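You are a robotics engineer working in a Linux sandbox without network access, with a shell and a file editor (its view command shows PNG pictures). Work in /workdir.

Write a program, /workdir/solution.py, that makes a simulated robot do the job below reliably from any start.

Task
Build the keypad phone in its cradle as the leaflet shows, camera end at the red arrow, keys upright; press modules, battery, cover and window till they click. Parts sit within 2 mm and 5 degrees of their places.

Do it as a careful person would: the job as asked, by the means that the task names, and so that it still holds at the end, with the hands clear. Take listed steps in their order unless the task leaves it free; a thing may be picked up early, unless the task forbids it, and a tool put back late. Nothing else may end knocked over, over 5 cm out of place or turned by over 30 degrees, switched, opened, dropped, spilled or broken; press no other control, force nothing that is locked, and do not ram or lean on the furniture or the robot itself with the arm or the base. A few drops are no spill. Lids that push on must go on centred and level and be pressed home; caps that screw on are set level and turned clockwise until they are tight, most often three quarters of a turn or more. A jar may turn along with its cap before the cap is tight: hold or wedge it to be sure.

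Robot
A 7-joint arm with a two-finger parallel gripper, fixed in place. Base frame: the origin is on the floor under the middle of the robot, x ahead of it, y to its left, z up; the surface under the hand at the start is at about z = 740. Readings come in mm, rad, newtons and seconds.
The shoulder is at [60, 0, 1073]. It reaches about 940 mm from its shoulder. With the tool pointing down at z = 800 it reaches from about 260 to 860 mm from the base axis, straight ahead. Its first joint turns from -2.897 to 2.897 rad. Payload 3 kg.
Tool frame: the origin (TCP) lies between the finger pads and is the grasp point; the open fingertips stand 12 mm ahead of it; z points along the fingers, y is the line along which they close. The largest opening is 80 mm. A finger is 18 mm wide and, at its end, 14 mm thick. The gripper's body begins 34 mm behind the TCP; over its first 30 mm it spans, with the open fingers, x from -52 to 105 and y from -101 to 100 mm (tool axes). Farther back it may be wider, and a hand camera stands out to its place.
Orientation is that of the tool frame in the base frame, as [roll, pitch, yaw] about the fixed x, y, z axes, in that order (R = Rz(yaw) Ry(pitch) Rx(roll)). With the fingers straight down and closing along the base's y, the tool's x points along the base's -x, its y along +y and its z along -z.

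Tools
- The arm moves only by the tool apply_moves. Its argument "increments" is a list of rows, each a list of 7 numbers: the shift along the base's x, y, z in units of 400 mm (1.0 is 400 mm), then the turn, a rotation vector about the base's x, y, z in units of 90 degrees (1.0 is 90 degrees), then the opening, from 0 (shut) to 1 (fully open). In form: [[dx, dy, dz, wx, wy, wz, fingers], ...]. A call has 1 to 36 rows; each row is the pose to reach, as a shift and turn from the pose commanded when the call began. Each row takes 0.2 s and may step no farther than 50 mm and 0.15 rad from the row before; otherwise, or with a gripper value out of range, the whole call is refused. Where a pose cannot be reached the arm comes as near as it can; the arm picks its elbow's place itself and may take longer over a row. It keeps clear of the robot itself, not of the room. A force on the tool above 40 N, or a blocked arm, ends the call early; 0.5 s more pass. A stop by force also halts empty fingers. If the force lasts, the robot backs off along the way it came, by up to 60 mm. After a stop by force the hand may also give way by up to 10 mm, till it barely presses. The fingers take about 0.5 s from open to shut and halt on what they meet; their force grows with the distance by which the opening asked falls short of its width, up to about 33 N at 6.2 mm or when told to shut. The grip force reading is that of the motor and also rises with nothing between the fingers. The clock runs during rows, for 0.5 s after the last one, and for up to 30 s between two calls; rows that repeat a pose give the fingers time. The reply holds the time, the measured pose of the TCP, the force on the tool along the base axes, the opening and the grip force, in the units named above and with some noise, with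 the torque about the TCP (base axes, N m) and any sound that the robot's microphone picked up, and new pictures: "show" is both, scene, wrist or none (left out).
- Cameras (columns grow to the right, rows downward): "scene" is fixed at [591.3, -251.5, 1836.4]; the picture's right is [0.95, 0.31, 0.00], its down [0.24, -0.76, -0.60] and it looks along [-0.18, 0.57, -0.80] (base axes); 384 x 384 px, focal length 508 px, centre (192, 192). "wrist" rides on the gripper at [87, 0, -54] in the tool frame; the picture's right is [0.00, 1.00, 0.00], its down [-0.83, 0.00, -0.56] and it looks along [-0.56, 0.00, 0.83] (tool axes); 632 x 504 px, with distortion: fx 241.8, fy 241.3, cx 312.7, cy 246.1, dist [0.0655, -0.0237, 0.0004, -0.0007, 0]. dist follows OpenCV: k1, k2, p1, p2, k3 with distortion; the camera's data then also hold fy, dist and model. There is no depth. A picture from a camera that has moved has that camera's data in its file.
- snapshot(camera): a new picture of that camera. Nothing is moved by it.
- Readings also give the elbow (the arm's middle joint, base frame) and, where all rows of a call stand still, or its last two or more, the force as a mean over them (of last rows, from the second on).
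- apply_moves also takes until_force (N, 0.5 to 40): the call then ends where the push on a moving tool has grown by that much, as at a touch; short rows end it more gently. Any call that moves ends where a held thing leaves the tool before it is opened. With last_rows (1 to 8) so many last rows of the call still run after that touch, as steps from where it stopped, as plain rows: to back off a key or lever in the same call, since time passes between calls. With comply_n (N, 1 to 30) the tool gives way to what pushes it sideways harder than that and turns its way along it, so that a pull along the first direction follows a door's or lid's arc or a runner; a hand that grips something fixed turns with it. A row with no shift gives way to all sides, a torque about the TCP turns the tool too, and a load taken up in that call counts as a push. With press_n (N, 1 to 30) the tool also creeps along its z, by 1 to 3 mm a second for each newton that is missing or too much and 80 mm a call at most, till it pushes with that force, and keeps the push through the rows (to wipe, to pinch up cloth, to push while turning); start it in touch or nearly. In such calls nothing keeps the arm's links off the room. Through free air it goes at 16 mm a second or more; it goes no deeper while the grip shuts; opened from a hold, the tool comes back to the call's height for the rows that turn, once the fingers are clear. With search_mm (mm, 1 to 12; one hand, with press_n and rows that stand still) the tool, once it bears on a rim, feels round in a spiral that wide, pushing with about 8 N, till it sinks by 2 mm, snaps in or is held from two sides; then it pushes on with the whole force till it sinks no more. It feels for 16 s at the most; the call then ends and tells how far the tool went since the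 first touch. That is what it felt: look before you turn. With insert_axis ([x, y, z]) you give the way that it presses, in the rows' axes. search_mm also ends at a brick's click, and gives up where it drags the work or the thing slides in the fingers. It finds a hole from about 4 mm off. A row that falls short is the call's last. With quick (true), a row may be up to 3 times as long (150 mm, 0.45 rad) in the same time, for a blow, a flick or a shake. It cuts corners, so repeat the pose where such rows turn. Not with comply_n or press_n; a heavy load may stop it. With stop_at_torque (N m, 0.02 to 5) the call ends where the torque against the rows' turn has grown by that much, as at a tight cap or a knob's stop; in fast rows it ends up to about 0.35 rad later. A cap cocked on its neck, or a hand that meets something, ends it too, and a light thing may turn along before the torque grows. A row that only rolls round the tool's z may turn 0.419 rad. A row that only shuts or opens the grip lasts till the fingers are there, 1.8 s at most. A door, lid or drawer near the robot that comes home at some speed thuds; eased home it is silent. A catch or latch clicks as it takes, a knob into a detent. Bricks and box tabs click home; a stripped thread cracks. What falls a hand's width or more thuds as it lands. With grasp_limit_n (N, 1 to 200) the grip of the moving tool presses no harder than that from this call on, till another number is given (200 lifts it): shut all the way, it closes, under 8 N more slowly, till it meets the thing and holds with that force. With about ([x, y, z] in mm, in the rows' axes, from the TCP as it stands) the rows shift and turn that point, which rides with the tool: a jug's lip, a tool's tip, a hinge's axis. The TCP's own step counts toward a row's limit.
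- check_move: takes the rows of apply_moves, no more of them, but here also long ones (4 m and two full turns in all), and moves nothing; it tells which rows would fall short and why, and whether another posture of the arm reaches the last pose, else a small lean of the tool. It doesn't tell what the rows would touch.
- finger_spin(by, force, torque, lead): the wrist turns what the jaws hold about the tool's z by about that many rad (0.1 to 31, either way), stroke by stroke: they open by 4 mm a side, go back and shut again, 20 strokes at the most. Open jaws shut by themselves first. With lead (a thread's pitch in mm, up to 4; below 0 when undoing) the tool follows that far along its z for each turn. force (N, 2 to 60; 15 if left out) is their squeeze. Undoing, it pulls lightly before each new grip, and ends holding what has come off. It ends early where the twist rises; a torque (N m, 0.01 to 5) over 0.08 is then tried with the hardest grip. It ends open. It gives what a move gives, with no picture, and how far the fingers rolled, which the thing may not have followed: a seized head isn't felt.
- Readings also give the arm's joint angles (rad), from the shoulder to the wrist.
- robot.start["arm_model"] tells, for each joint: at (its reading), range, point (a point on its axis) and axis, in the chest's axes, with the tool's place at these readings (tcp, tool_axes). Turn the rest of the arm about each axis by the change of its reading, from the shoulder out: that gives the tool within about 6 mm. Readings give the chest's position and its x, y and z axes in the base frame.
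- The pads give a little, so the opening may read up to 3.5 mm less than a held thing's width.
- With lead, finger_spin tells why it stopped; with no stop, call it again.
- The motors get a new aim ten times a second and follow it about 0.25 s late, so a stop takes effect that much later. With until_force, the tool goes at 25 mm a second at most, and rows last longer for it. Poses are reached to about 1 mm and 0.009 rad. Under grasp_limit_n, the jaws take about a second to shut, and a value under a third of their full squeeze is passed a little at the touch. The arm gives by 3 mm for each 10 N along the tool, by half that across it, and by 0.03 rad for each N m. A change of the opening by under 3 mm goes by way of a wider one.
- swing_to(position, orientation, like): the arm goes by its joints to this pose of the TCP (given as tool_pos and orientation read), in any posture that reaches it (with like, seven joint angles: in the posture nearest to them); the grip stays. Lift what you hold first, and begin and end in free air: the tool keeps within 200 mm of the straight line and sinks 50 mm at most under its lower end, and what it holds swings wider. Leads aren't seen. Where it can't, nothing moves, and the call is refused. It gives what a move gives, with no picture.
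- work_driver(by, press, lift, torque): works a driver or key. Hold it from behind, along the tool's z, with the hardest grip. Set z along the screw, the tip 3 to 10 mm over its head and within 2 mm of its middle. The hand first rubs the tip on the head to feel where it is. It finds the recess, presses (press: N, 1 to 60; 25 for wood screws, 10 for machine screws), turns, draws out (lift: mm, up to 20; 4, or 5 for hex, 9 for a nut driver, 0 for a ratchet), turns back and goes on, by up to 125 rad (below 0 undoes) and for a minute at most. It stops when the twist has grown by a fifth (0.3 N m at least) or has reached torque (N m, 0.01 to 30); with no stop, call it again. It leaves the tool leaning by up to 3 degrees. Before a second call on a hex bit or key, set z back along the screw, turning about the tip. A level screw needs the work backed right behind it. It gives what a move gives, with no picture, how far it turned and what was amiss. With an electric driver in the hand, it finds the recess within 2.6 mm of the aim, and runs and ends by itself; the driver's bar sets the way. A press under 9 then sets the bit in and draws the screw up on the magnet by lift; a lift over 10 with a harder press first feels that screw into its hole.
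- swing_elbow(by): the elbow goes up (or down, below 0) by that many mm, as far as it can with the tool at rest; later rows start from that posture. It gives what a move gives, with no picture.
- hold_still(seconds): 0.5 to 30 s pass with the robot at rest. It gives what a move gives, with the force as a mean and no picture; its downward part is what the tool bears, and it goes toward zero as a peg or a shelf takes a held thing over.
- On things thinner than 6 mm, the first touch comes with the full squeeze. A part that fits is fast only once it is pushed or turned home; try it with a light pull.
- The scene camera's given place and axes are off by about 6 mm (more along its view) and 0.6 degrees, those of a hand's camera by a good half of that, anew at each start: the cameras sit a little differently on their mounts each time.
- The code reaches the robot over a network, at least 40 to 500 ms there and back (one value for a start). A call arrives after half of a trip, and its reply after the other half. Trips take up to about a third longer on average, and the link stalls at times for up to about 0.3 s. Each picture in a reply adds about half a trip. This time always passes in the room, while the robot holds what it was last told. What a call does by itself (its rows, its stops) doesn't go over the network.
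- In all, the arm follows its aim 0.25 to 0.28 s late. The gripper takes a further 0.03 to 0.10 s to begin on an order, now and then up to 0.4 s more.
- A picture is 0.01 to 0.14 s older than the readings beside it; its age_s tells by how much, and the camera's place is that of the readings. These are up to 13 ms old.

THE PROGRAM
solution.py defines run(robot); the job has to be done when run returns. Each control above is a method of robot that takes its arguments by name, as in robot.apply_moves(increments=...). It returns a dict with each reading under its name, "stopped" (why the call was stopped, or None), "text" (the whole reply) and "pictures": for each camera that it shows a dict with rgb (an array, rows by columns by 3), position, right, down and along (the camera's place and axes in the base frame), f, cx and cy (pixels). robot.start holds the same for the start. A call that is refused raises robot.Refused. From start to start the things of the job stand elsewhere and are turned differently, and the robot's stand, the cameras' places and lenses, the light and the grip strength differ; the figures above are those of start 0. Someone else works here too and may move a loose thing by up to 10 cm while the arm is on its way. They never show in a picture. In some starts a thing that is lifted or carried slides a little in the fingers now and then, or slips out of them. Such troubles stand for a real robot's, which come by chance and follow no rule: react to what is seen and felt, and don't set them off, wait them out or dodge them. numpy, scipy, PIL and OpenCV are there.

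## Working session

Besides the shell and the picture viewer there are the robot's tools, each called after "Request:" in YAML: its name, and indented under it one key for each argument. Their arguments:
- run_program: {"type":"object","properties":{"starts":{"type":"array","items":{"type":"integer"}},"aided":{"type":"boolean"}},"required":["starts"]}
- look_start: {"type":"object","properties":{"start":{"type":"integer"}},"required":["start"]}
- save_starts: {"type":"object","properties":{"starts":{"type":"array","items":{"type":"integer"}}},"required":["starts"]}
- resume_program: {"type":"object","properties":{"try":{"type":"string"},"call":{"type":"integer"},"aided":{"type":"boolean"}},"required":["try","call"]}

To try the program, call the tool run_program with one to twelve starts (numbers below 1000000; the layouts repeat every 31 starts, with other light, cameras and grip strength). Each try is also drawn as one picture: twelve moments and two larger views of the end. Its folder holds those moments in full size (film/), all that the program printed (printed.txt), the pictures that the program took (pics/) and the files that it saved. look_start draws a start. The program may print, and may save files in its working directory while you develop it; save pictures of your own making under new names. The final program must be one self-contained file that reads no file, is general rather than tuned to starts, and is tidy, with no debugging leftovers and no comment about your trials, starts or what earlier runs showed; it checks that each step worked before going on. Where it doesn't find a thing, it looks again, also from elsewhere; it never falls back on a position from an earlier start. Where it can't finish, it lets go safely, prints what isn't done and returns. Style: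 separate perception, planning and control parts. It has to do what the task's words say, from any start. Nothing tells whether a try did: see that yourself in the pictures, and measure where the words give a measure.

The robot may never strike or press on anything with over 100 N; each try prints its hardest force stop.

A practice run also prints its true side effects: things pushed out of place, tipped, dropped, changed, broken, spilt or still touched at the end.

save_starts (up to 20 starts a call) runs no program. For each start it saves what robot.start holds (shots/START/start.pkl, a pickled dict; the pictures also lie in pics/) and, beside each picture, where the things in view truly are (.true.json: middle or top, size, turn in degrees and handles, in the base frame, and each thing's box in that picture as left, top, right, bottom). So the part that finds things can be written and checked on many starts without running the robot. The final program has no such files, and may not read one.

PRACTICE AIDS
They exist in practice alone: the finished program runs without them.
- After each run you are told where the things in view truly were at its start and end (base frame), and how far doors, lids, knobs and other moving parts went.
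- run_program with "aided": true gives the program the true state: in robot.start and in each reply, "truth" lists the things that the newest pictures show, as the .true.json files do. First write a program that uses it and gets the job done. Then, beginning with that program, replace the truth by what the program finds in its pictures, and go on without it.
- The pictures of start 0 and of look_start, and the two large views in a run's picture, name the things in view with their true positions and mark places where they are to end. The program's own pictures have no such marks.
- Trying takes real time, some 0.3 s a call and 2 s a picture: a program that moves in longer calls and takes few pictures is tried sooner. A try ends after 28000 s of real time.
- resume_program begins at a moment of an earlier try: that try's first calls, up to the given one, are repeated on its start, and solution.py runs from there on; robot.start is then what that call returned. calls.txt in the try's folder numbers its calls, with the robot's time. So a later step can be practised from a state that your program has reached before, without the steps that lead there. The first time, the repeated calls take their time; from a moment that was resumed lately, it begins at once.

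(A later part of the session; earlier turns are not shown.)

View /workdir/view/a.png

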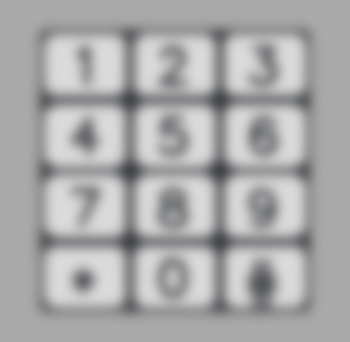

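Request:
run_program:
  starts: [0,1,2,3,4,5,6,7,8,9,10,11]
  aided: true

```text
start 0: the program ran to its end; ended at 33 s after 11 calls; force stops 0; side effects: none; picture: runs/017_start0/film.png
truly, at the start (base frame, mm): back shell middle [387.0, 632.0, 751.0], turned -57.0 degrees; main board middle [327.0, 724.0, 756.0], turned -57.0 degrees; number keypad middle [428.0, 326.0, 758.0], turned -40.0 degrees; call keypad middle [501.0, 265.0, 758.0], turned -40.0 degrees; charging port middle [186.0, 592.0, 756.0], turned -57.0 degrees; flat battery middle [252.0, 545.0, 757.0], turned -57.0 degrees; loudspeaker middle [237.0, 624.0, 756.0], turned -57.0 degrees; square camera middle [199.0, 683.0, 756.0], turned -57.0 degrees; display middle [541.0, 336.0, 757.0], turned -40.0 degrees; earpiece middle [591.0, 294.0, 757.0], turned -40.0 degrees; front cover middle [510.0, 449.0, 750.0], turned -58.0 degrees; screen window middle [620.0, 400.0, 755.0], turned -40.0 degrees; parts board middle [287.0, 647.0, 747.0], turned -57.0 degrees; parts board middle [540.0, 356.0, 747.0], turned -40.0 degrees
truly, at the end (base frame, mm): back shell middle [387.0, 632.0, 751.0], turned -57.0 degrees; main board middle [327.0, 724.0, 756.0], turned -57.0 degrees; number keypad middle [428.0, 326.0, 758.0], turned -40.0 degrees; call keypad middle [501.0, 265.0, 758.0], turned -40.0 degrees; flat battery middle [252.0, 545.0, 757.0], turned -57.0 degrees; loudspeaker middle [237.0, 624.0, 756.0], turned -57.0 degrees; display middle [541.0, 336.0, 757.0], turned -40.0 degrees; front cover middle [510.0, 449.0, 750.0], turned -58.0 degrees; screen window middle [620.0, 400.0, 755.0], turned -40.0 degrees; parts board middle [540.0, 356.0, 747.0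], turned -40.0 degrees; parts board middle [287.0, 647.0, 747.0], turned -57.0 degrees; leaflet middle [663.0, 692.0, 873.0], turned -44.0 degrees
[0.87, 0.7, 0.64, 0.49, 0.39] [452.96 526.13 736.52] -45 0.92
   #9 stopped in row 11: the force on the tool changed by as much as was asked; the commanded pose now lies on the row's line, as far along as the tool got stopped in row 11: the force on the tool changed by as much as was asked; the commanded pose now lies on the row's line, as far along as the tool got
touch (np.float64(763.8392401258099), np.float64(0.0)) 763.8392401258099 [-1.17 -1.45  4.17]

start 1: the program ran to its end; ended at 29 s after 11 calls; force stops 0; side effects: none; picture: runs/017_start1/film.png
truly, at the start (base frame, mm): back shell middle [331.0, 722.0, 751.0], turned -28.0 degrees; main board middle [233.0, 772.0, 756.0], turned -28.0 degrees; number keypad middle [416.0, 371.0, 758.0], turned -47.0 degrees; call keypad middle [480.0, 301.0, 758.0], turned -47.0 degrees; charging port middle [176.0, 588.0, 756.0], turned -28.0 degrees; flat battery middle [257.0, 580.0, 757.0], turned -28.0 degrees; vibration motor middle [114.0, 620.0, 756.0], turned -28.0 degrees; loudspeaker middle [204.0, 641.0, 756.0], turned -28.0 degrees; square camera middle [142.0, 673.0, 756.0], turned -28.0 degrees; display middle [529.0, 367.0, 757.0], turned -47.0 degrees; front cover middle [330.0, 436.0, 748.0], turned -62.0 degrees; screen window middle [616.0, 419.0, 755.0], turned -47.0 degrees; parts board middle [237.0, 686.0, 747.0], turned -28.0 degrees
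truly, at the end (base frame, mm): back shell middle [331.0, 722.0, 751.0], turned -28.0 degrees; main board middle [233.0, 772.0, 756.0], turned -28.0 degrees; number keypad middle [416.0, 371.0, 758.0], turned -47.0 degrees; call keypad middle [480.0, 301.0, 758.0], turned -47.0 degrees; flat battery middle [257.0, 580.0, 757.0], turned -28.0 degrees; display middle [529.0, 367.0, 757.0], turned -47.0 degrees; front cover middle [330.0, 436.0, 748.0], turned -62.0 degrees; screen window middle [616.0, 419.0, 755.0], turned -47.0 degrees; parts board middle [531.0, 386.0, 747.0], turned -47.0 degrees; parts board middle [237.0, 686.0, 747.0], turned -28.0 degrees; leaflet middle [601.0, 752.0, 873.0], turned -45.0 degrees
[0.92, 0.68, 0.56, 0.45, 0.27] [416.59 560.69 737.53] -45 0.87
   #2 None out of reach, approached as far as the arm can: row 3 (row 3: the arm is stretched; short by 6.0 mm and 0.017 rad)
   #9 stopped in row 10: the force on the tool changed by as much as was asked; the commanded pose now lies on the row's line, as far along as the tool got stopped in row 10: the force on the tool changed by as much as was asked; the commanded pose now lies on the row's line, as far along as the tool got
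touch (np.float64(763.9186814878639), np.float64(0.7)) 763.9186814878639 [-0.91 -2.1   4.44]

start 2: the program ran to its end; ended at 32 s after 11 calls; force stops 0; side effects: none; picture: runs/017_start2/film.png
truly, at the start (base frame, mm): back shell middle [354.0, 720.0, 751.0], turned -65.0 degrees; main board middle [272.0, 814.0, 756.0], turned -50.0 degrees; number keypad middle [399.0, 446.0, 758.0], turned -42.0 degrees; call keypad middle [469.0, 383.0, 758.0], turned -42.0 degrees; flat battery middle [221.0, 626.0, 757.0], turned -50.0 degrees; loudspeaker middle [196.0, 703.0, 756.0], turned -50.0 degrees; display middle [512.0, 452.0, 757.0], turned -42.0 degrees; earpiece middle [560.0, 408.0, 757.0], turned -42.0 degrees; front cover middle [693.0, 495.0, 748.0], turned 140.0 degrees; screen window middle [594.0, 513.0, 755.0], turned -42.0 degrees
truly, at the end (base frame, mm): back shell middle [354.0, 720.0, 751.0], turned -65.0 degrees; main board middle [272.0, 814.0, 756.0], turned -50.0 degrees; number keypad middle [399.0, 446.0, 758.0], turned -42.0 degrees; call keypad middle [469.0, 383.0, 758.0], turned -42.0 degrees; flat battery middle [221.0, 626.0, 757.0], turned -50.0 degrees; loudspeaker middle [196.0, 703.0, 756.0], turned -50.0 degrees; display middle [512.0, 452.0, 757.0], turned -42.0 degrees; front cover middle [693.0, 495.0, 748.0], turned 140.0 degrees; screen window middle [594.0, 513.0, 755.0], turned -42.0 degrees; parts board middle [512.0, 472.0, 747.0], turned -42.0 degrees; parts board middle [243.0, 732.0, 747.0], turned -50.0 degrees; leaflet middle [572.0, 844.0, 873.0], turned -39.0 degrees
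truly, parts that move: light switch rocker turns from -7 (shut) to 7 (open) degrees: 7 at the start, 7 to 7 on the way, 7 at the end
[0.88, 0.68, 0.42, 0.41, 0.31] [415.75 627.09 742.41] -45 0.6
   #2 None out of reach, approached as far as the arm can: row 1 (row 1: the arm is stretched; short by 12.0 mm and 0.017 rad)
   #4 None out of reach, approached as far as the arm can: row 5 (row 5: the arm is stretched; short by 24.0 mm and 0.0 rad)
   #9 stopped in row 10: the force on the tool changed by as much as was asked; the commanded pose now lies on the row's line, as far along as the tool got stopped in row 10: the force on the tool changed by as much as was asked; the commanded pose now lies on the row's line, as far along as the tool got
touch (np.float64(763.8902952939754), np.float64(0.6)) 763.8902952939754 [-0.65 -2.02  4.02]

start 3: the program ran to its end; ended at 32 s after 11 calls; force stops 0; side effects: none; picture: runs/017_start3/film.png
truly, at the start (base frame, mm): back shell middle [461.0, 681.0, 751.0], turned 123.0 degrees; main board middle [345.0, 746.0, 756.0], turned -38.0 degrees; number keypad middle [461.0, 412.0, 758.0], turned -58.0 degrees; call keypad middle [512.0, 331.0, 758.0], turned -58.0 degrees; charging port middle [256.0, 574.0, 756.0], turned -38.0 degrees; flat battery middle [334.0, 552.0, 757.0], turned -38.0 degrees; vibration motor middle [201.0, 617.0, 756.0], turned -38.0 degrees; loudspeaker middle [293.0, 621.0, 756.0], turned -38.0 degrees; square camera middle [237.0, 664.0, 756.0], turned -38.0 degrees; display middle [572.0, 387.0, 757.0], turned -58.0 degrees; earpiece middle [607.0, 332.0, 757.0], turned -58.0 degrees; front cover middle [632.0, 503.0, 750.0], turned 135.0 degrees; screen window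 middle [667.0, 424.0, 755.0], turned -58.0 degrees; parts board middle [577.0, 406.0, 747.0], turned -58.0 degrees
truly, at the end (base frame, mm): back shell middle [461.0, 681.0, 751.0], turned 123.0 degrees; main board middle [345.0, 746.0, 756.0], turned -38.0 degrees; number keypad middle [461.0, 412.0, 758.0], turned -58.0 degrees; call keypad middle [512.0, 331.0, 758.0], turned -58.0 degrees; charging port middle [256.0, 574.0, 756.0], turned -38.0 degrees; flat battery middle [334.0, 552.0, 757.0], turned -38.0 degrees; vibration motor middle [201.0, 617.0, 756.0], turned -38.0 degrees; loudspeaker middle [293.0, 621.0, 756.0], turned -38.0 degrees; square camera middle [237.0, 664.0, 756.0], turned -38.0 degrees; display middle [572.0, 387.0, 757.0], turned -58.0 degrees; front cover middle [632.0, 503.0, 750.0], turned 135.0 degrees; screen window middle [667.0, 424.0, 755.0], turned -58.0 degrees; parts board middle [577.0, 406.0, 747.0], turned -58.0 degrees; parts board middle [333.0, 660.0, 747.0], turned -38.0 degrees; leaflet middle [699.0, 709.0, 873.0], turned -46.0 degrees; black plug middle [228.0, 878.0, 744.0], turned -45.0 degrees
[0.86, 0.56, 0.45, 0.28, 0.0] [486.34 561.21 738.39] -45 0.79
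   #2 None out of reach, approached as far as the arm can: row 6 (row 6: the arm is stretched; short by 16.0 mm and 0.0 rad)
   #3 None out of reach, approached as far as the arm can: row 9 (row 9: the arm is stretched; short by 13.0 mm and 0.0 rad)
   #9 stopped in row 10: the force on the tool changed by as much as was asked; the commanded pose now lies on the row's line, as far along as the tool got stopped in row 10: the force on the tool changed by as much as was asked; the commanded pose now lies on the row's line, as far along as the tool got
touch (np.float64(764.4307142759164), np.float64(0.0)) 764.3307142759164 [-1.18 -1.65  4.15]

start 4: the program ran to its end; ended at 30 s after 11 calls; force stops 0; side effects: none; picture: runs/017_start4/film.png
truly, at the start (base frame, mm): back shell middle [257.0, 806.0, 750.0], turned -34.0 degrees; main board middle [309.0, 740.0, 756.0], turned -41.0 degrees; number keypad middle [415.0, 353.0, 758.0], turned -50.0 degrees; call keypad middle [476.0, 280.0, 758.0], turned -50.0 degrees; charging port middle [212.0, 573.0, 756.0], turned -41.0 degrees; flat battery middle [288.0, 547.0, 757.0], turned -41.0 degrees; loudspeaker middle [251.0, 618.0, 756.0], turned -41.0 degrees; display middle [528.0, 343.0, 757.0], turned -50.0 degrees; earpiece middle [569.0, 293.0, 757.0], turned -50.0 degrees; front cover middle [540.0, 504.0, 749.0], turned 134.0 degrees; screen window middle [617.0, 391.0, 755.0], turned -50.0 degrees; parts board middle [531.0, 362.0, 747.0], turned -50.0 degrees; parts board middle [293.0, 655.0, 747.0], turned -41.0 degrees
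truly, at the end (base frame, mm): back shell middle [257.0, 806.0, 750.0], turned -34.0 degrees; main board middle [309.0, 740.0, 756.0], turned -41.0 degrees; number keypad middle [415.0, 353.0, 758.0], turned -50.0 degrees; call keypad middle [476.0, 280.0, 758.0], turned -50.0 degrees; charging port middle [212.0, 573.0, 756.0], turned -41.0 degrees; flat battery middle [288.0, 547.0, 757.0], turned -41.0 degrees; loudspeaker middle [251.0, 618.0, 756.0], turned -41.0 degrees; display middle [528.0, 343.0, 757.0], turned -50.0 degrees; front cover middle [540.0, 504.0, 749.0], turned 134.0 degrees; screen window middle [617.0, 391.0, 755.0], turned -50.0 degrees; parts board middle [531.0, 362.0, 747.0], turned -50.0 degrees; parts board middle [293.0, 655.0, 747.0], turned -41.0 degrees; leaflet middle [659.0, 701.0, 873.0], turned -43.0 degrees; black plug middle [193.0, 842.0, 744.0], turned -45.0 degrees; black audio lead middle [87.0, 766.0, 742.0]
truly, parts that move: light switch rocker turns from -7 (shut) to 7 (open) degrees: 7 at the start, 7 to 7 on the way, 7 at the end
[0.88, 0.38, 0.34, 0.26, 0.08] [450.56 519.92 740.66] -45 1.0
   #9 stopped in row 11: the force on the tool changed by as much as was asked; the commanded pose now lies on the row's line, as far along as the tool got stopped in row 11: the force on the tool changed by as much as was asked; the commanded pose now lies on the row's line, as far along as the tool got
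touch (np.float64(764.1423684778175), np.float64(-0.5)) 764.0423684778176 [-1.12 -1.86  4.56]

start 5: the program ran to its end; ended at 30 s after 11 calls; force stops 0; side effects: none; picture: runs/017_start5/film.png
truly, at the start (base frame, mm): back shell middle [415.0, 703.0, 751.0], turned -44.0 degrees; main board middle [336.0, 779.0, 756.0], turned -44.0 degrees; number keypad middle [466.0, 360.0, 758.0], turned -36.0 degrees; call keypad middle [542.0, 305.0, 758.0], turned -36.0 degrees; charging port middle [229.0, 618.0, 756.0], turned -44.0 degrees; flat battery middle [304.0, 588.0, 757.0], turned -44.0 degrees; loudspeaker middle [271.0, 662.0, 756.0], turned -44.0 degrees; display middle [577.0, 378.0, 757.0], turned -36.0 degrees; earpiece middle [630.0, 340.0, 757.0], turned -36.0 degrees; front cover middle [740.0, 397.0, 748.0], turned -40.0 degrees; screen window middle [652.0, 447.0, 755.0], turned -36.0 degrees; parts board middle [576.0, 398.0, 747.0], turned -36.0 degrees
truly, at the end (base frame, mm): back shell middle [415.0, 703.0, 751.0], turned -44.0 degrees; main board middle [336.0, 779.0, 756.0], turned -44.0 degrees; number keypad middle [466.0, 360.0, 758.0], turned -36.0 degrees; call keypad middle [542.0, 305.0, 758.0], turned -36.0 degrees; charging port middle [229.0, 618.0, 756.0], turned -44.0 degrees; flat battery middle [304.0, 588.0, 757.0], turned -44.0 degrees; loudspeaker middle [271.0, 662.0, 756.0], turned -44.0 degrees; display middle [577.0, 378.0, 757.0], turned -36.0 degrees; earpiece middle [630.0, 340.0, 757.0], turned -36.0 degrees; front cover middle [740.0, 397.0, 748.0], turned -40.0 degrees; screen window middle [652.0, 447.0, 755.0], turned -36.0 degrees; parts board middle [576.0, 398.0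, 747.0], turned -36.0 degrees; parts board middle [314.0, 696.0, 747.0], turned -44.0 degrees; leaflet middle [651.0, 764.0, 873.0], turned -50.0 degrees; black audio lead middle [123.0, 802.0, 742.0]
[0.88, 0.67, 0.39, 0.36] [486.24 560.55 736.64] -45 0.93
   #2 None out of reach, approached as far as the arm can: row 2 (row 2: the arm is stretched; short by 31.0 mm and 0.052 rad)
   #9 stopped in row 10: the force on the tool changed by as much as was asked; the commanded pose now lies on the row's line, as far along as the tool got stopped in row 10: the force on the tool changed by as much as was asked; the commanded pose now lies on the row's line, as far along as the tool got
touch (np.float64(763.9940395385744), np.float64(0.2)) 763.9940395385744 [-1.31 -1.4   3.31]

start 6: the program ran to its end; ended at 38 s after 11 calls; force stops 0; side effects: none; picture: runs/017_start6/film.png
truly, at the start (base frame, mm): back shell middle [466.0, 625.0, 751.0], turned -50.0 degrees; main board middle [394.0, 709.0, 756.0], turned -50.0 degrees; number keypad middle [539.0, 335.0, 758.0], turned -45.0 degrees; call keypad middle [606.0, 268.0, 758.0], turned -45.0 degrees; charging port middle [272.0, 559.0, 756.0], turned -50.0 degrees; flat battery middle [344.0, 522.0, 757.0], turned -50.0 degrees; loudspeaker middle [318.0, 598.0, 756.0], turned -50.0 degrees; display middle [652.0, 336.0, 757.0], turned -45.0 degrees; earpiece middle [698.0, 290.0, 757.0], turned -45.0 degrees; front cover middle [639.0, 440.0, 750.0], turned -59.0 degrees; screen window middle [737.0, 393.0, 755.0], turned -45.0 degrees
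truly, at the end (base frame, mm): back shell middle [466.0, 625.0, 751.0], turned -50.0 degrees; main board middle [394.0, 709.0, 756.0], turned -50.0 degrees; number keypad middle [539.0, 335.0, 758.0], turned -45.0 degrees; call keypad middle [606.0, 268.0, 758.0], turned -45.0 degrees; display middle [652.0, 336.0, 757.0], turned -45.0 degrees; earpiece middle [698.0, 290.0, 757.0], turned -45.0 degrees; front cover middle [639.0, 440.0, 750.0], turned -59.0 degrees; screen window middle [737.0, 393.0, 755.0], turned -45.0 degrees; parts board middle [653.0, 355.0, 747.0], turned -45.0 degrees; parts board middle [365.0, 628.0, 747.0], turned -50.0 degrees; leaflet middle [720.0, 698.0, 873.0], turned -48.0 degrees
[0.57, 0.5, 0.33, 0.24, 0.0] [430.11 395.7  740.  ] 44 0.28
   #9 stopped in row 17: the force on the tool changed by as much as was asked; the commanded pose now lies on the row's line, as far along as the tool got stopped in row 17: the force on the tool changed by as much as was asked; the commanded pose now lies on the row's line, as far along as the tool got
touch (np.float64(751.694692209074), np.float64(-0.6)) 751.694692209074 [-1.69  1.45  4.88]

start 7: the program ran to its end; ended at 29 s after 11 calls; force stops 0; side effects: none; picture: runs/017_start7/film.png
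truly, at the start (base frame, mm): back shell middle [415.0, 623.0, 751.0], turned 123.0 degrees; main board middle [335.0, 674.0, 756.0], turned -49.0 degrees; number keypad middle [492.0, 313.0, 758.0], turned -44.0 degrees; call keypad middle [560.0, 247.0, 758.0], turned -44.0 degrees; charging port middle [214.0, 524.0, 756.0], turned -49.0 degrees; flat battery middle [286.0, 486.0, 757.0], turned -49.0 degrees; vibration motor middle [169.0, 577.0, 756.0], turned -49.0 degrees; loudspeaker middle [260.0, 563.0, 756.0], turned -49.0 degrees; square camera middle [214.0, 616.0, 756.0], turned -49.0 degrees; display middle [605.0, 316.0, 757.0], turned -44.0 degrees; earpiece middle [652.0, 271.0, 757.0], turned -44.0 degrees; front cover middle [609.0, 436.0, 750.0], turned -44.0 degrees; screen window middle [688.0, 374.0, 755.0], turned -44.0 degrees; parts board middle [606.0, 336.0, 747.0], turned -44.0 degrees
truly, at the end (base frame, mm): back shell middle [415.0, 623.0, 751.0], turned 123.0 degrees; main board middle [335.0, 674.0, 756.0], turned -49.0 degrees; number keypad middle [492.0, 313.0, 758.0], turned -44.0 degrees; call keypad middle [560.0, 247.0, 758.0], turned -44.0 degrees; charging port middle [214.0, 524.0, 756.0], turned -49.0 degrees; flat battery middle [286.0, 486.0, 757.0], turned -49.0 degrees; vibration motor middle [169.0, 577.0, 756.0], turned -49.0 degrees; loudspeaker middle [260.0, 563.0, 756.0], turned -49.0 degrees; square camera middle [214.0, 616.0, 756.0], turned -49.0 degrees; display middle [605.0, 316.0, 757.0], turned -44.0 degrees; front cover middle [609.0, 436.0, 750.0], turned -44.0 degrees; screen window middle [688.0, 374.0, 755.0], turned -44.0 degrees; parts board middle [606.0, 336.0, 747.0], turned -44.0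 degrees; parts board middle [307.0, 593.0, 747.0], turned -49.0 degrees; leaflet middle [667.0, 675.0, 873.0], turned -41.0 degrees; black plug middle [228.0, 807.0, 744.0], turned -45.0 degrees
truly, parts that move: light switch rocker turns from -7 (shut) to 7 (open) degrees: 7 at the start, 7 to 7 on the way, 7 at the end
[0.9, 0.38, 0.34, 0.07] [484.97 483.45 738.34] -45 1.0
   #9 stopped in row 11: the force on the tool changed by as much as was asked; the commanded pose now lies on the row's line, as far along as the tool got stopped in row 11: the force on the tool changed by as much as was asked; the commanded pose now lies on the row's line, as far along as the tool got
touch (np.float64(764.1884594960633), np.float64(-0.1)) 764.0884594960633 [-1.25 -1.74  4.18]

start 8: the program ran to its end; ended at 28 s after 11 calls; force stops 0; side effects: none; picture: runs/017_start8/film.png
truly, at the start (base frame, mm): back shell middle [373.0, 649.0, 751.0], turned -44.0 degrees; main board middle [294.0, 726.0, 756.0], turned -44.0 degrees; number keypad middle [420.0, 387.0, 758.0], turned -45.0 degrees; call keypad middle [488.0, 321.0, 758.0], turned -45.0 degrees; charging port middle [187.0, 565.0, 756.0], turned -44.0 degrees; flat battery middle [262.0, 535.0, 757.0], turned -44.0 degrees; vibration motor middle [137.0, 614.0, 756.0], turned -44.0 degrees; loudspeaker middle [229.0, 608.0, 756.0], turned -44.0 degrees; square camera middle [179.0, 657.0, 756.0], turned -44.0 degrees; display middle [533.0, 388.0, 757.0], turned -45.0 degrees; earpiece middle [580.0, 343.0, 757.0], turned -45.0 degrees; front cover middle [539.0, 509.0, 750.0], turned -45.0 degrees; screen window middle [618.0, 446.0, 755.0], turned -45.0 degrees; parts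 board middle [273.0, 642.0, 747.0], turned -44.0 degrees; black audio lead middle [52.0, 802.0, 742.0]
truly, at the end (base frame, mm): back shell middle [373.0, 649.0, 751.0], turned -44.0 degrees; main board middle [294.0, 726.0, 756.0], turned -44.0 degrees; number keypad middle [420.0, 387.0, 758.0], turned -45.0 degrees; call keypad middle [488.0, 321.0, 758.0], turned -45.0 degrees; charging port middle [187.0, 565.0, 756.0], turned -44.0 degrees; flat battery middle [262.0, 535.0, 757.0], turned -44.0 degrees; loudspeaker middle [229.0, 608.0, 756.0], turned -44.0 degrees; display middle [533.0, 388.0, 757.0], turned -45.0 degrees; earpiece middle [580.0, 343.0, 757.0], turned -45.0 degrees; front cover middle [539.0, 509.0, 750.0], turned -45.0 degrees; screen window middle [618.0, 446.0, 755.0], turned -45.0 degrees; parts board middle [273.0, 642.0, 747.0], turned -44.0 degrees; parts board middle [534.0, 408.0, 747.0], turned -45.0 degrees; leaflet middle [559.0, 785.0, 873.0], turned -40.0 degrees; black audio lead middle [52.0, 802.0, 742.0]
[0.84, 0.69, 0.43, 0.29, 0.18] [418.4  558.77 738.08] -45 0.94
   #2 None out of reach, approached as far as the arm can: row 2 (row 2: the arm is stretched; short by 18.0 mm and 0.07 rad)
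   #9 stopped in row 11: the force on the tool changed by as much as was asked; the commanded pose now lies on the row's line, as far along as the tool got stopped in row 11: the force on the tool changed by as much as was asked; the commanded pose now lies on the row's line, as far along as the tool got
touch (np.float64(763.9524331315972), np.float64(-0.1)) 763.9524331315972 [1.07 0.33 3.61]

start 9: the program ran to its end; ended at 30 s after 11 calls; force stops 0; side effects: none; picture: runs/017_start9/film.png
truly, at the start (base frame, mm): back shell middle [412.0, 709.0, 751.0], turned 108.0 degrees; main board middle [301.0, 784.0, 756.0], turned -43.0 degrees; number keypad middle [438.0, 431.0, 758.0], turned -45.0 degrees; call keypad middle [506.0, 364.0, 758.0], turned -45.0 degrees; charging port middle [197.0, 621.0, 756.0], turned -43.0 degrees; flat battery middle [272.0, 592.0, 757.0], turned -43.0 degrees; vibration motor middle [146.0, 669.0, 756.0], turned -43.0 degrees; loudspeaker middle [238.0, 665.0, 756.0], turned -43.0 degrees; square camera middle [187.0, 713.0, 756.0], turned -43.0 degrees; display middle [552.0, 431.0, 757.0], turned -45.0 degrees; front cover middle [581.0, 625.0, 748.0], turned -135.0 degrees; screen window middle [636.0, 488.0, 755.0], turned -45.0 degrees; parts board middle [281.0, 700.0, 747.0], turned -43.0 degrees; black audio lead middle [87.0, 837.0, 742.0]
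truly, at the end (base frame, mm): back shell middle [412.0, 709.0, 751.0], turned 108.0 degrees; main board middle [301.0, 784.0, 756.0], turned -43.0 degrees; number keypad middle [438.0, 431.0, 758.0], turned -45.0 degrees; call keypad middle [506.0, 364.0, 758.0], turned -45.0 degrees; charging port middle [197.0, 621.0, 756.0], turned -43.0 degrees; flat battery middle [272.0, 592.0, 757.0], turned -43.0 degrees; display middle [552.0, 431.0, 757.0], turned -45.0 degrees; front cover middle [581.0, 625.0, 748.0], turned -135.0 degrees; screen window middle [636.0, 488.0, 755.0], turned -45.0 degrees; parts board middle [553.0, 451.0, 747.0], turned -45.0 degrees; parts board middle [281.0, 700.0, 747.0], turned -43.0 degrees; leaflet middle [606.0, 825.0, 873.0], turned -45.0 degrees
[0.85, 0.71, 0.54, 0.41, 0.39] [450.03 591.19 732.78] -45 0.86
   #2 None out of reach, approached as far as the arm can: row 1 (row 1: the arm is stretched; short by 17.0 mm and 0.052 rad)
   #4 None out of reach, approached as far as the arm can: row 6 (row 6: the arm is stretched; short by 20.0 mm and 0.0 rad)
   #9 stopped in row 11: the force on the tool changed by as much as was asked; the commanded pose now lies on the row's line, as far along as the tool got stopped in row 11: the force on the tool changed by as much as was asked; the commanded pose now lies on the row's line, as far along as the tool got
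touch (np.float64(763.8470422430613), np.float64(0.2)) 763.8470422430613 [-1.38 -1.94  3.71]

start 10: the program ran to its end; ended at 30 s after 11 calls; force stops 0; side effects: none; picture: runs/017_start10/film.png
truly, at the start (base frame, mm): back shell middle [360.0, 578.0, 751.0], turned -46.0 degrees; main board middle [283.0, 657.0, 756.0], turned -46.0 degrees; number keypad middle [401.0, 321.0, 758.0], turned -54.0 degrees; call keypad middle [456.0, 244.0, 758.0], turned -54.0 degrees; charging port middle [171.0, 499.0, 756.0], turned -46.0 degrees; flat battery middle [245.0, 466.0, 757.0], turned -46.0 degrees; vibration motor middle [122.0, 550.0, 756.0], turned -46.0 degrees; loudspeaker middle [214.0, 541.0, 756.0], turned -46.0 degrees; square camera middle [165.0, 591.0, 756.0], turned -46.0 degrees; display middle [512.0, 303.0, 757.0], turned -54.0 degrees; earpiece middle [550.0, 250.0, 757.0], turned -54.0 degrees; front cover middle [488.0, 395.0, 750.0], turned 112.0 degrees; screen window middle [605.0, 345.0, 755.0], turned -54.0 degrees; parts board middle [259.0, 574.0, 747.0], turned -46.0 degrees; parts board middle [517.0, 322.0, 747.0], turned -54.0 degrees; leaflet middle [640.0, 613.0, 873.0], turned -47.0 degrees
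truly, at the end (base frame, mm): back shell middle [360.0, 578.0, 751.0], turned -46.0 degrees; main board middle [283.0, 657.0, 756.0], turned -46.0 degrees; number keypad middle [401.0, 321.0, 758.0], turned -54.0 degrees; call keypad middle [456.0, 244.0, 758.0], turned -54.0 degrees; charging port middle [171.0, 499.0, 756.0], turned -46.0 degrees; flat battery middle [245.0, 466.0, 757.0], turned -46.0 degrees; vibration motor middle [122.0, 550.0, 756.0], turned -46.0 degrees; loudspeaker middle [214.0, 541.0, 756.0], turned -46.0 degrees; square camera middle [165.0, 591.0, 756.0], turned -46.0 degrees; display middle [512.0, 303.0, 757.0], turned -54.0 degrees; front cover middle [488.0, 395.0, 750.0], turned 112.0 degrees; screen window middle [605.0, 345.0, 755.0], turned -54.0 degrees; parts board middle [259.0, 574.0, 747.0], turned -46.0 degrees; parts board middle [517.0, 322.0, 747.0], turned -54.0 degrees; leaflet middle [640.0, 613.0, 873.0], turned -47.0 degrees; black audio lead middle [52.0, 731.0, 742.0]
[0.79, 0.46, 0.28, 0.14, 0.0] [414.32 484.19 745.04] -45 1.0
   #9 stopped in row 11: the force on the tool changed by as much as was asked; the commanded pose now lies on the row's line, as far along as the tool got stopped in row 11: the force on the tool changed by as much as was asked; the commanded pose now lies on the row's line, as far along as the tool got
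touch (np.float64(763.9714642010839), np.float64(-0.2)) 763.871464201084 [-0.98 -1.68  4.98]

start 11: the program ran to its end; ended at 27 s after 11 calls; force stops 0; side effects: none; picture: runs/017_start11/film.png
truly, at the start (base frame, mm): back shell middle [454.0, 699.0, 751.0], turned -45.0 degrees; main board middle [377.0, 777.0, 756.0], turned -45.0 degrees; number keypad middle [488.0, 435.0, 758.0], turned -51.0 degrees; call keypad middle [547.0, 361.0, 758.0], turned -51.0 degrees; charging port middle [267.0, 618.0, 756.0], turned -45.0 degrees; flat battery middle [341.0, 586.0, 757.0], turned -45.0 degrees; vibration motor middle [217.0, 668.0, 756.0], turned -45.0 degrees; loudspeaker middle [309.0, 661.0, 756.0], turned -45.0 degrees; square camera middle [260.0, 710.0, 756.0], turned -45.0 degrees; display middle [600.0, 423.0, 757.0], turned -51.0 degrees; front cover middle [603.0, 539.0, 750.0], turned -32.0 degrees; screen window middle [691.0, 469.0, 755.0], turned -51.0 degrees
truly, at the end (base frame, mm): back shell middle [454.0, 699.0, 751.0], turned -45.0 degrees; main board middle [377.0, 777.0, 756.0], turned -45.0 degrees; number keypad middle [488.0, 435.0, 758.0], turned -51.0 degrees; call keypad middle [547.0, 361.0, 758.0], turned -51.0 degrees; charging port middle [267.0, 618.0, 756.0], turned -45.0 degrees; flat battery middle [341.0, 586.0, 757.0], turned -45.0 degrees; vibration motor middle [217.0, 668.0, 756.0], turned -45.0 degrees; loudspeaker middle [309.0, 661.0, 756.0], turned -45.0 degrees; square camera middle [260.0, 710.0, 756.0], turned -45.0 degrees; display middle [600.0, 423.0, 757.0], turned -51.0 degrees; front cover middle [603.0, 539.0, 750.0], turned -32.0 degrees; screen window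 middle [691.0, 469.0, 755.0], turned -51.0 degrees; parts board middle [604.0, 442.0, 747.0], turned -51.0 degrees; parts board middle [354.0, 694.0, 747.0], turned -45.0 degrees; leaflet middle [660.0, 830.0, 873.0], turned -43.0 degrees; black plug middle [264.0, 913.0, 744.0], turned -45.0 degrees
[0.89, 0.48, 0.44, 0.3, 0.09] [522.58 597.2  735.77] -45 0.75
   #2 None out of reach, approached as far as the arm can: row 4 (row 4: the arm is stretched; short by 21.0 mm and 0.0 rad)
   #3 None out of reach, approached as far as the arm can: row 1 (row 1: the arm is stretched; short by 25.0 mm and 0.0 rad)
   #4 None out of reach, approached as far as the arm can: row 1 (row 1: the arm is stretched; short by 32.0 mm and 0.035 rad)
   #9 stopped in row 12: the force on the tool changed by as much as was asked; the commanded pose now lies on the row's line, as far along as the tool got stopped in row 12: the force on the tool changed by as much as was asked; the commanded pose now lies on the row's line, as far along as the tool got
touch (np.float64(764.2452170963396), np.float64(0.7)) 764.2452170963396 [-1.24 -1.75  3.89]
```

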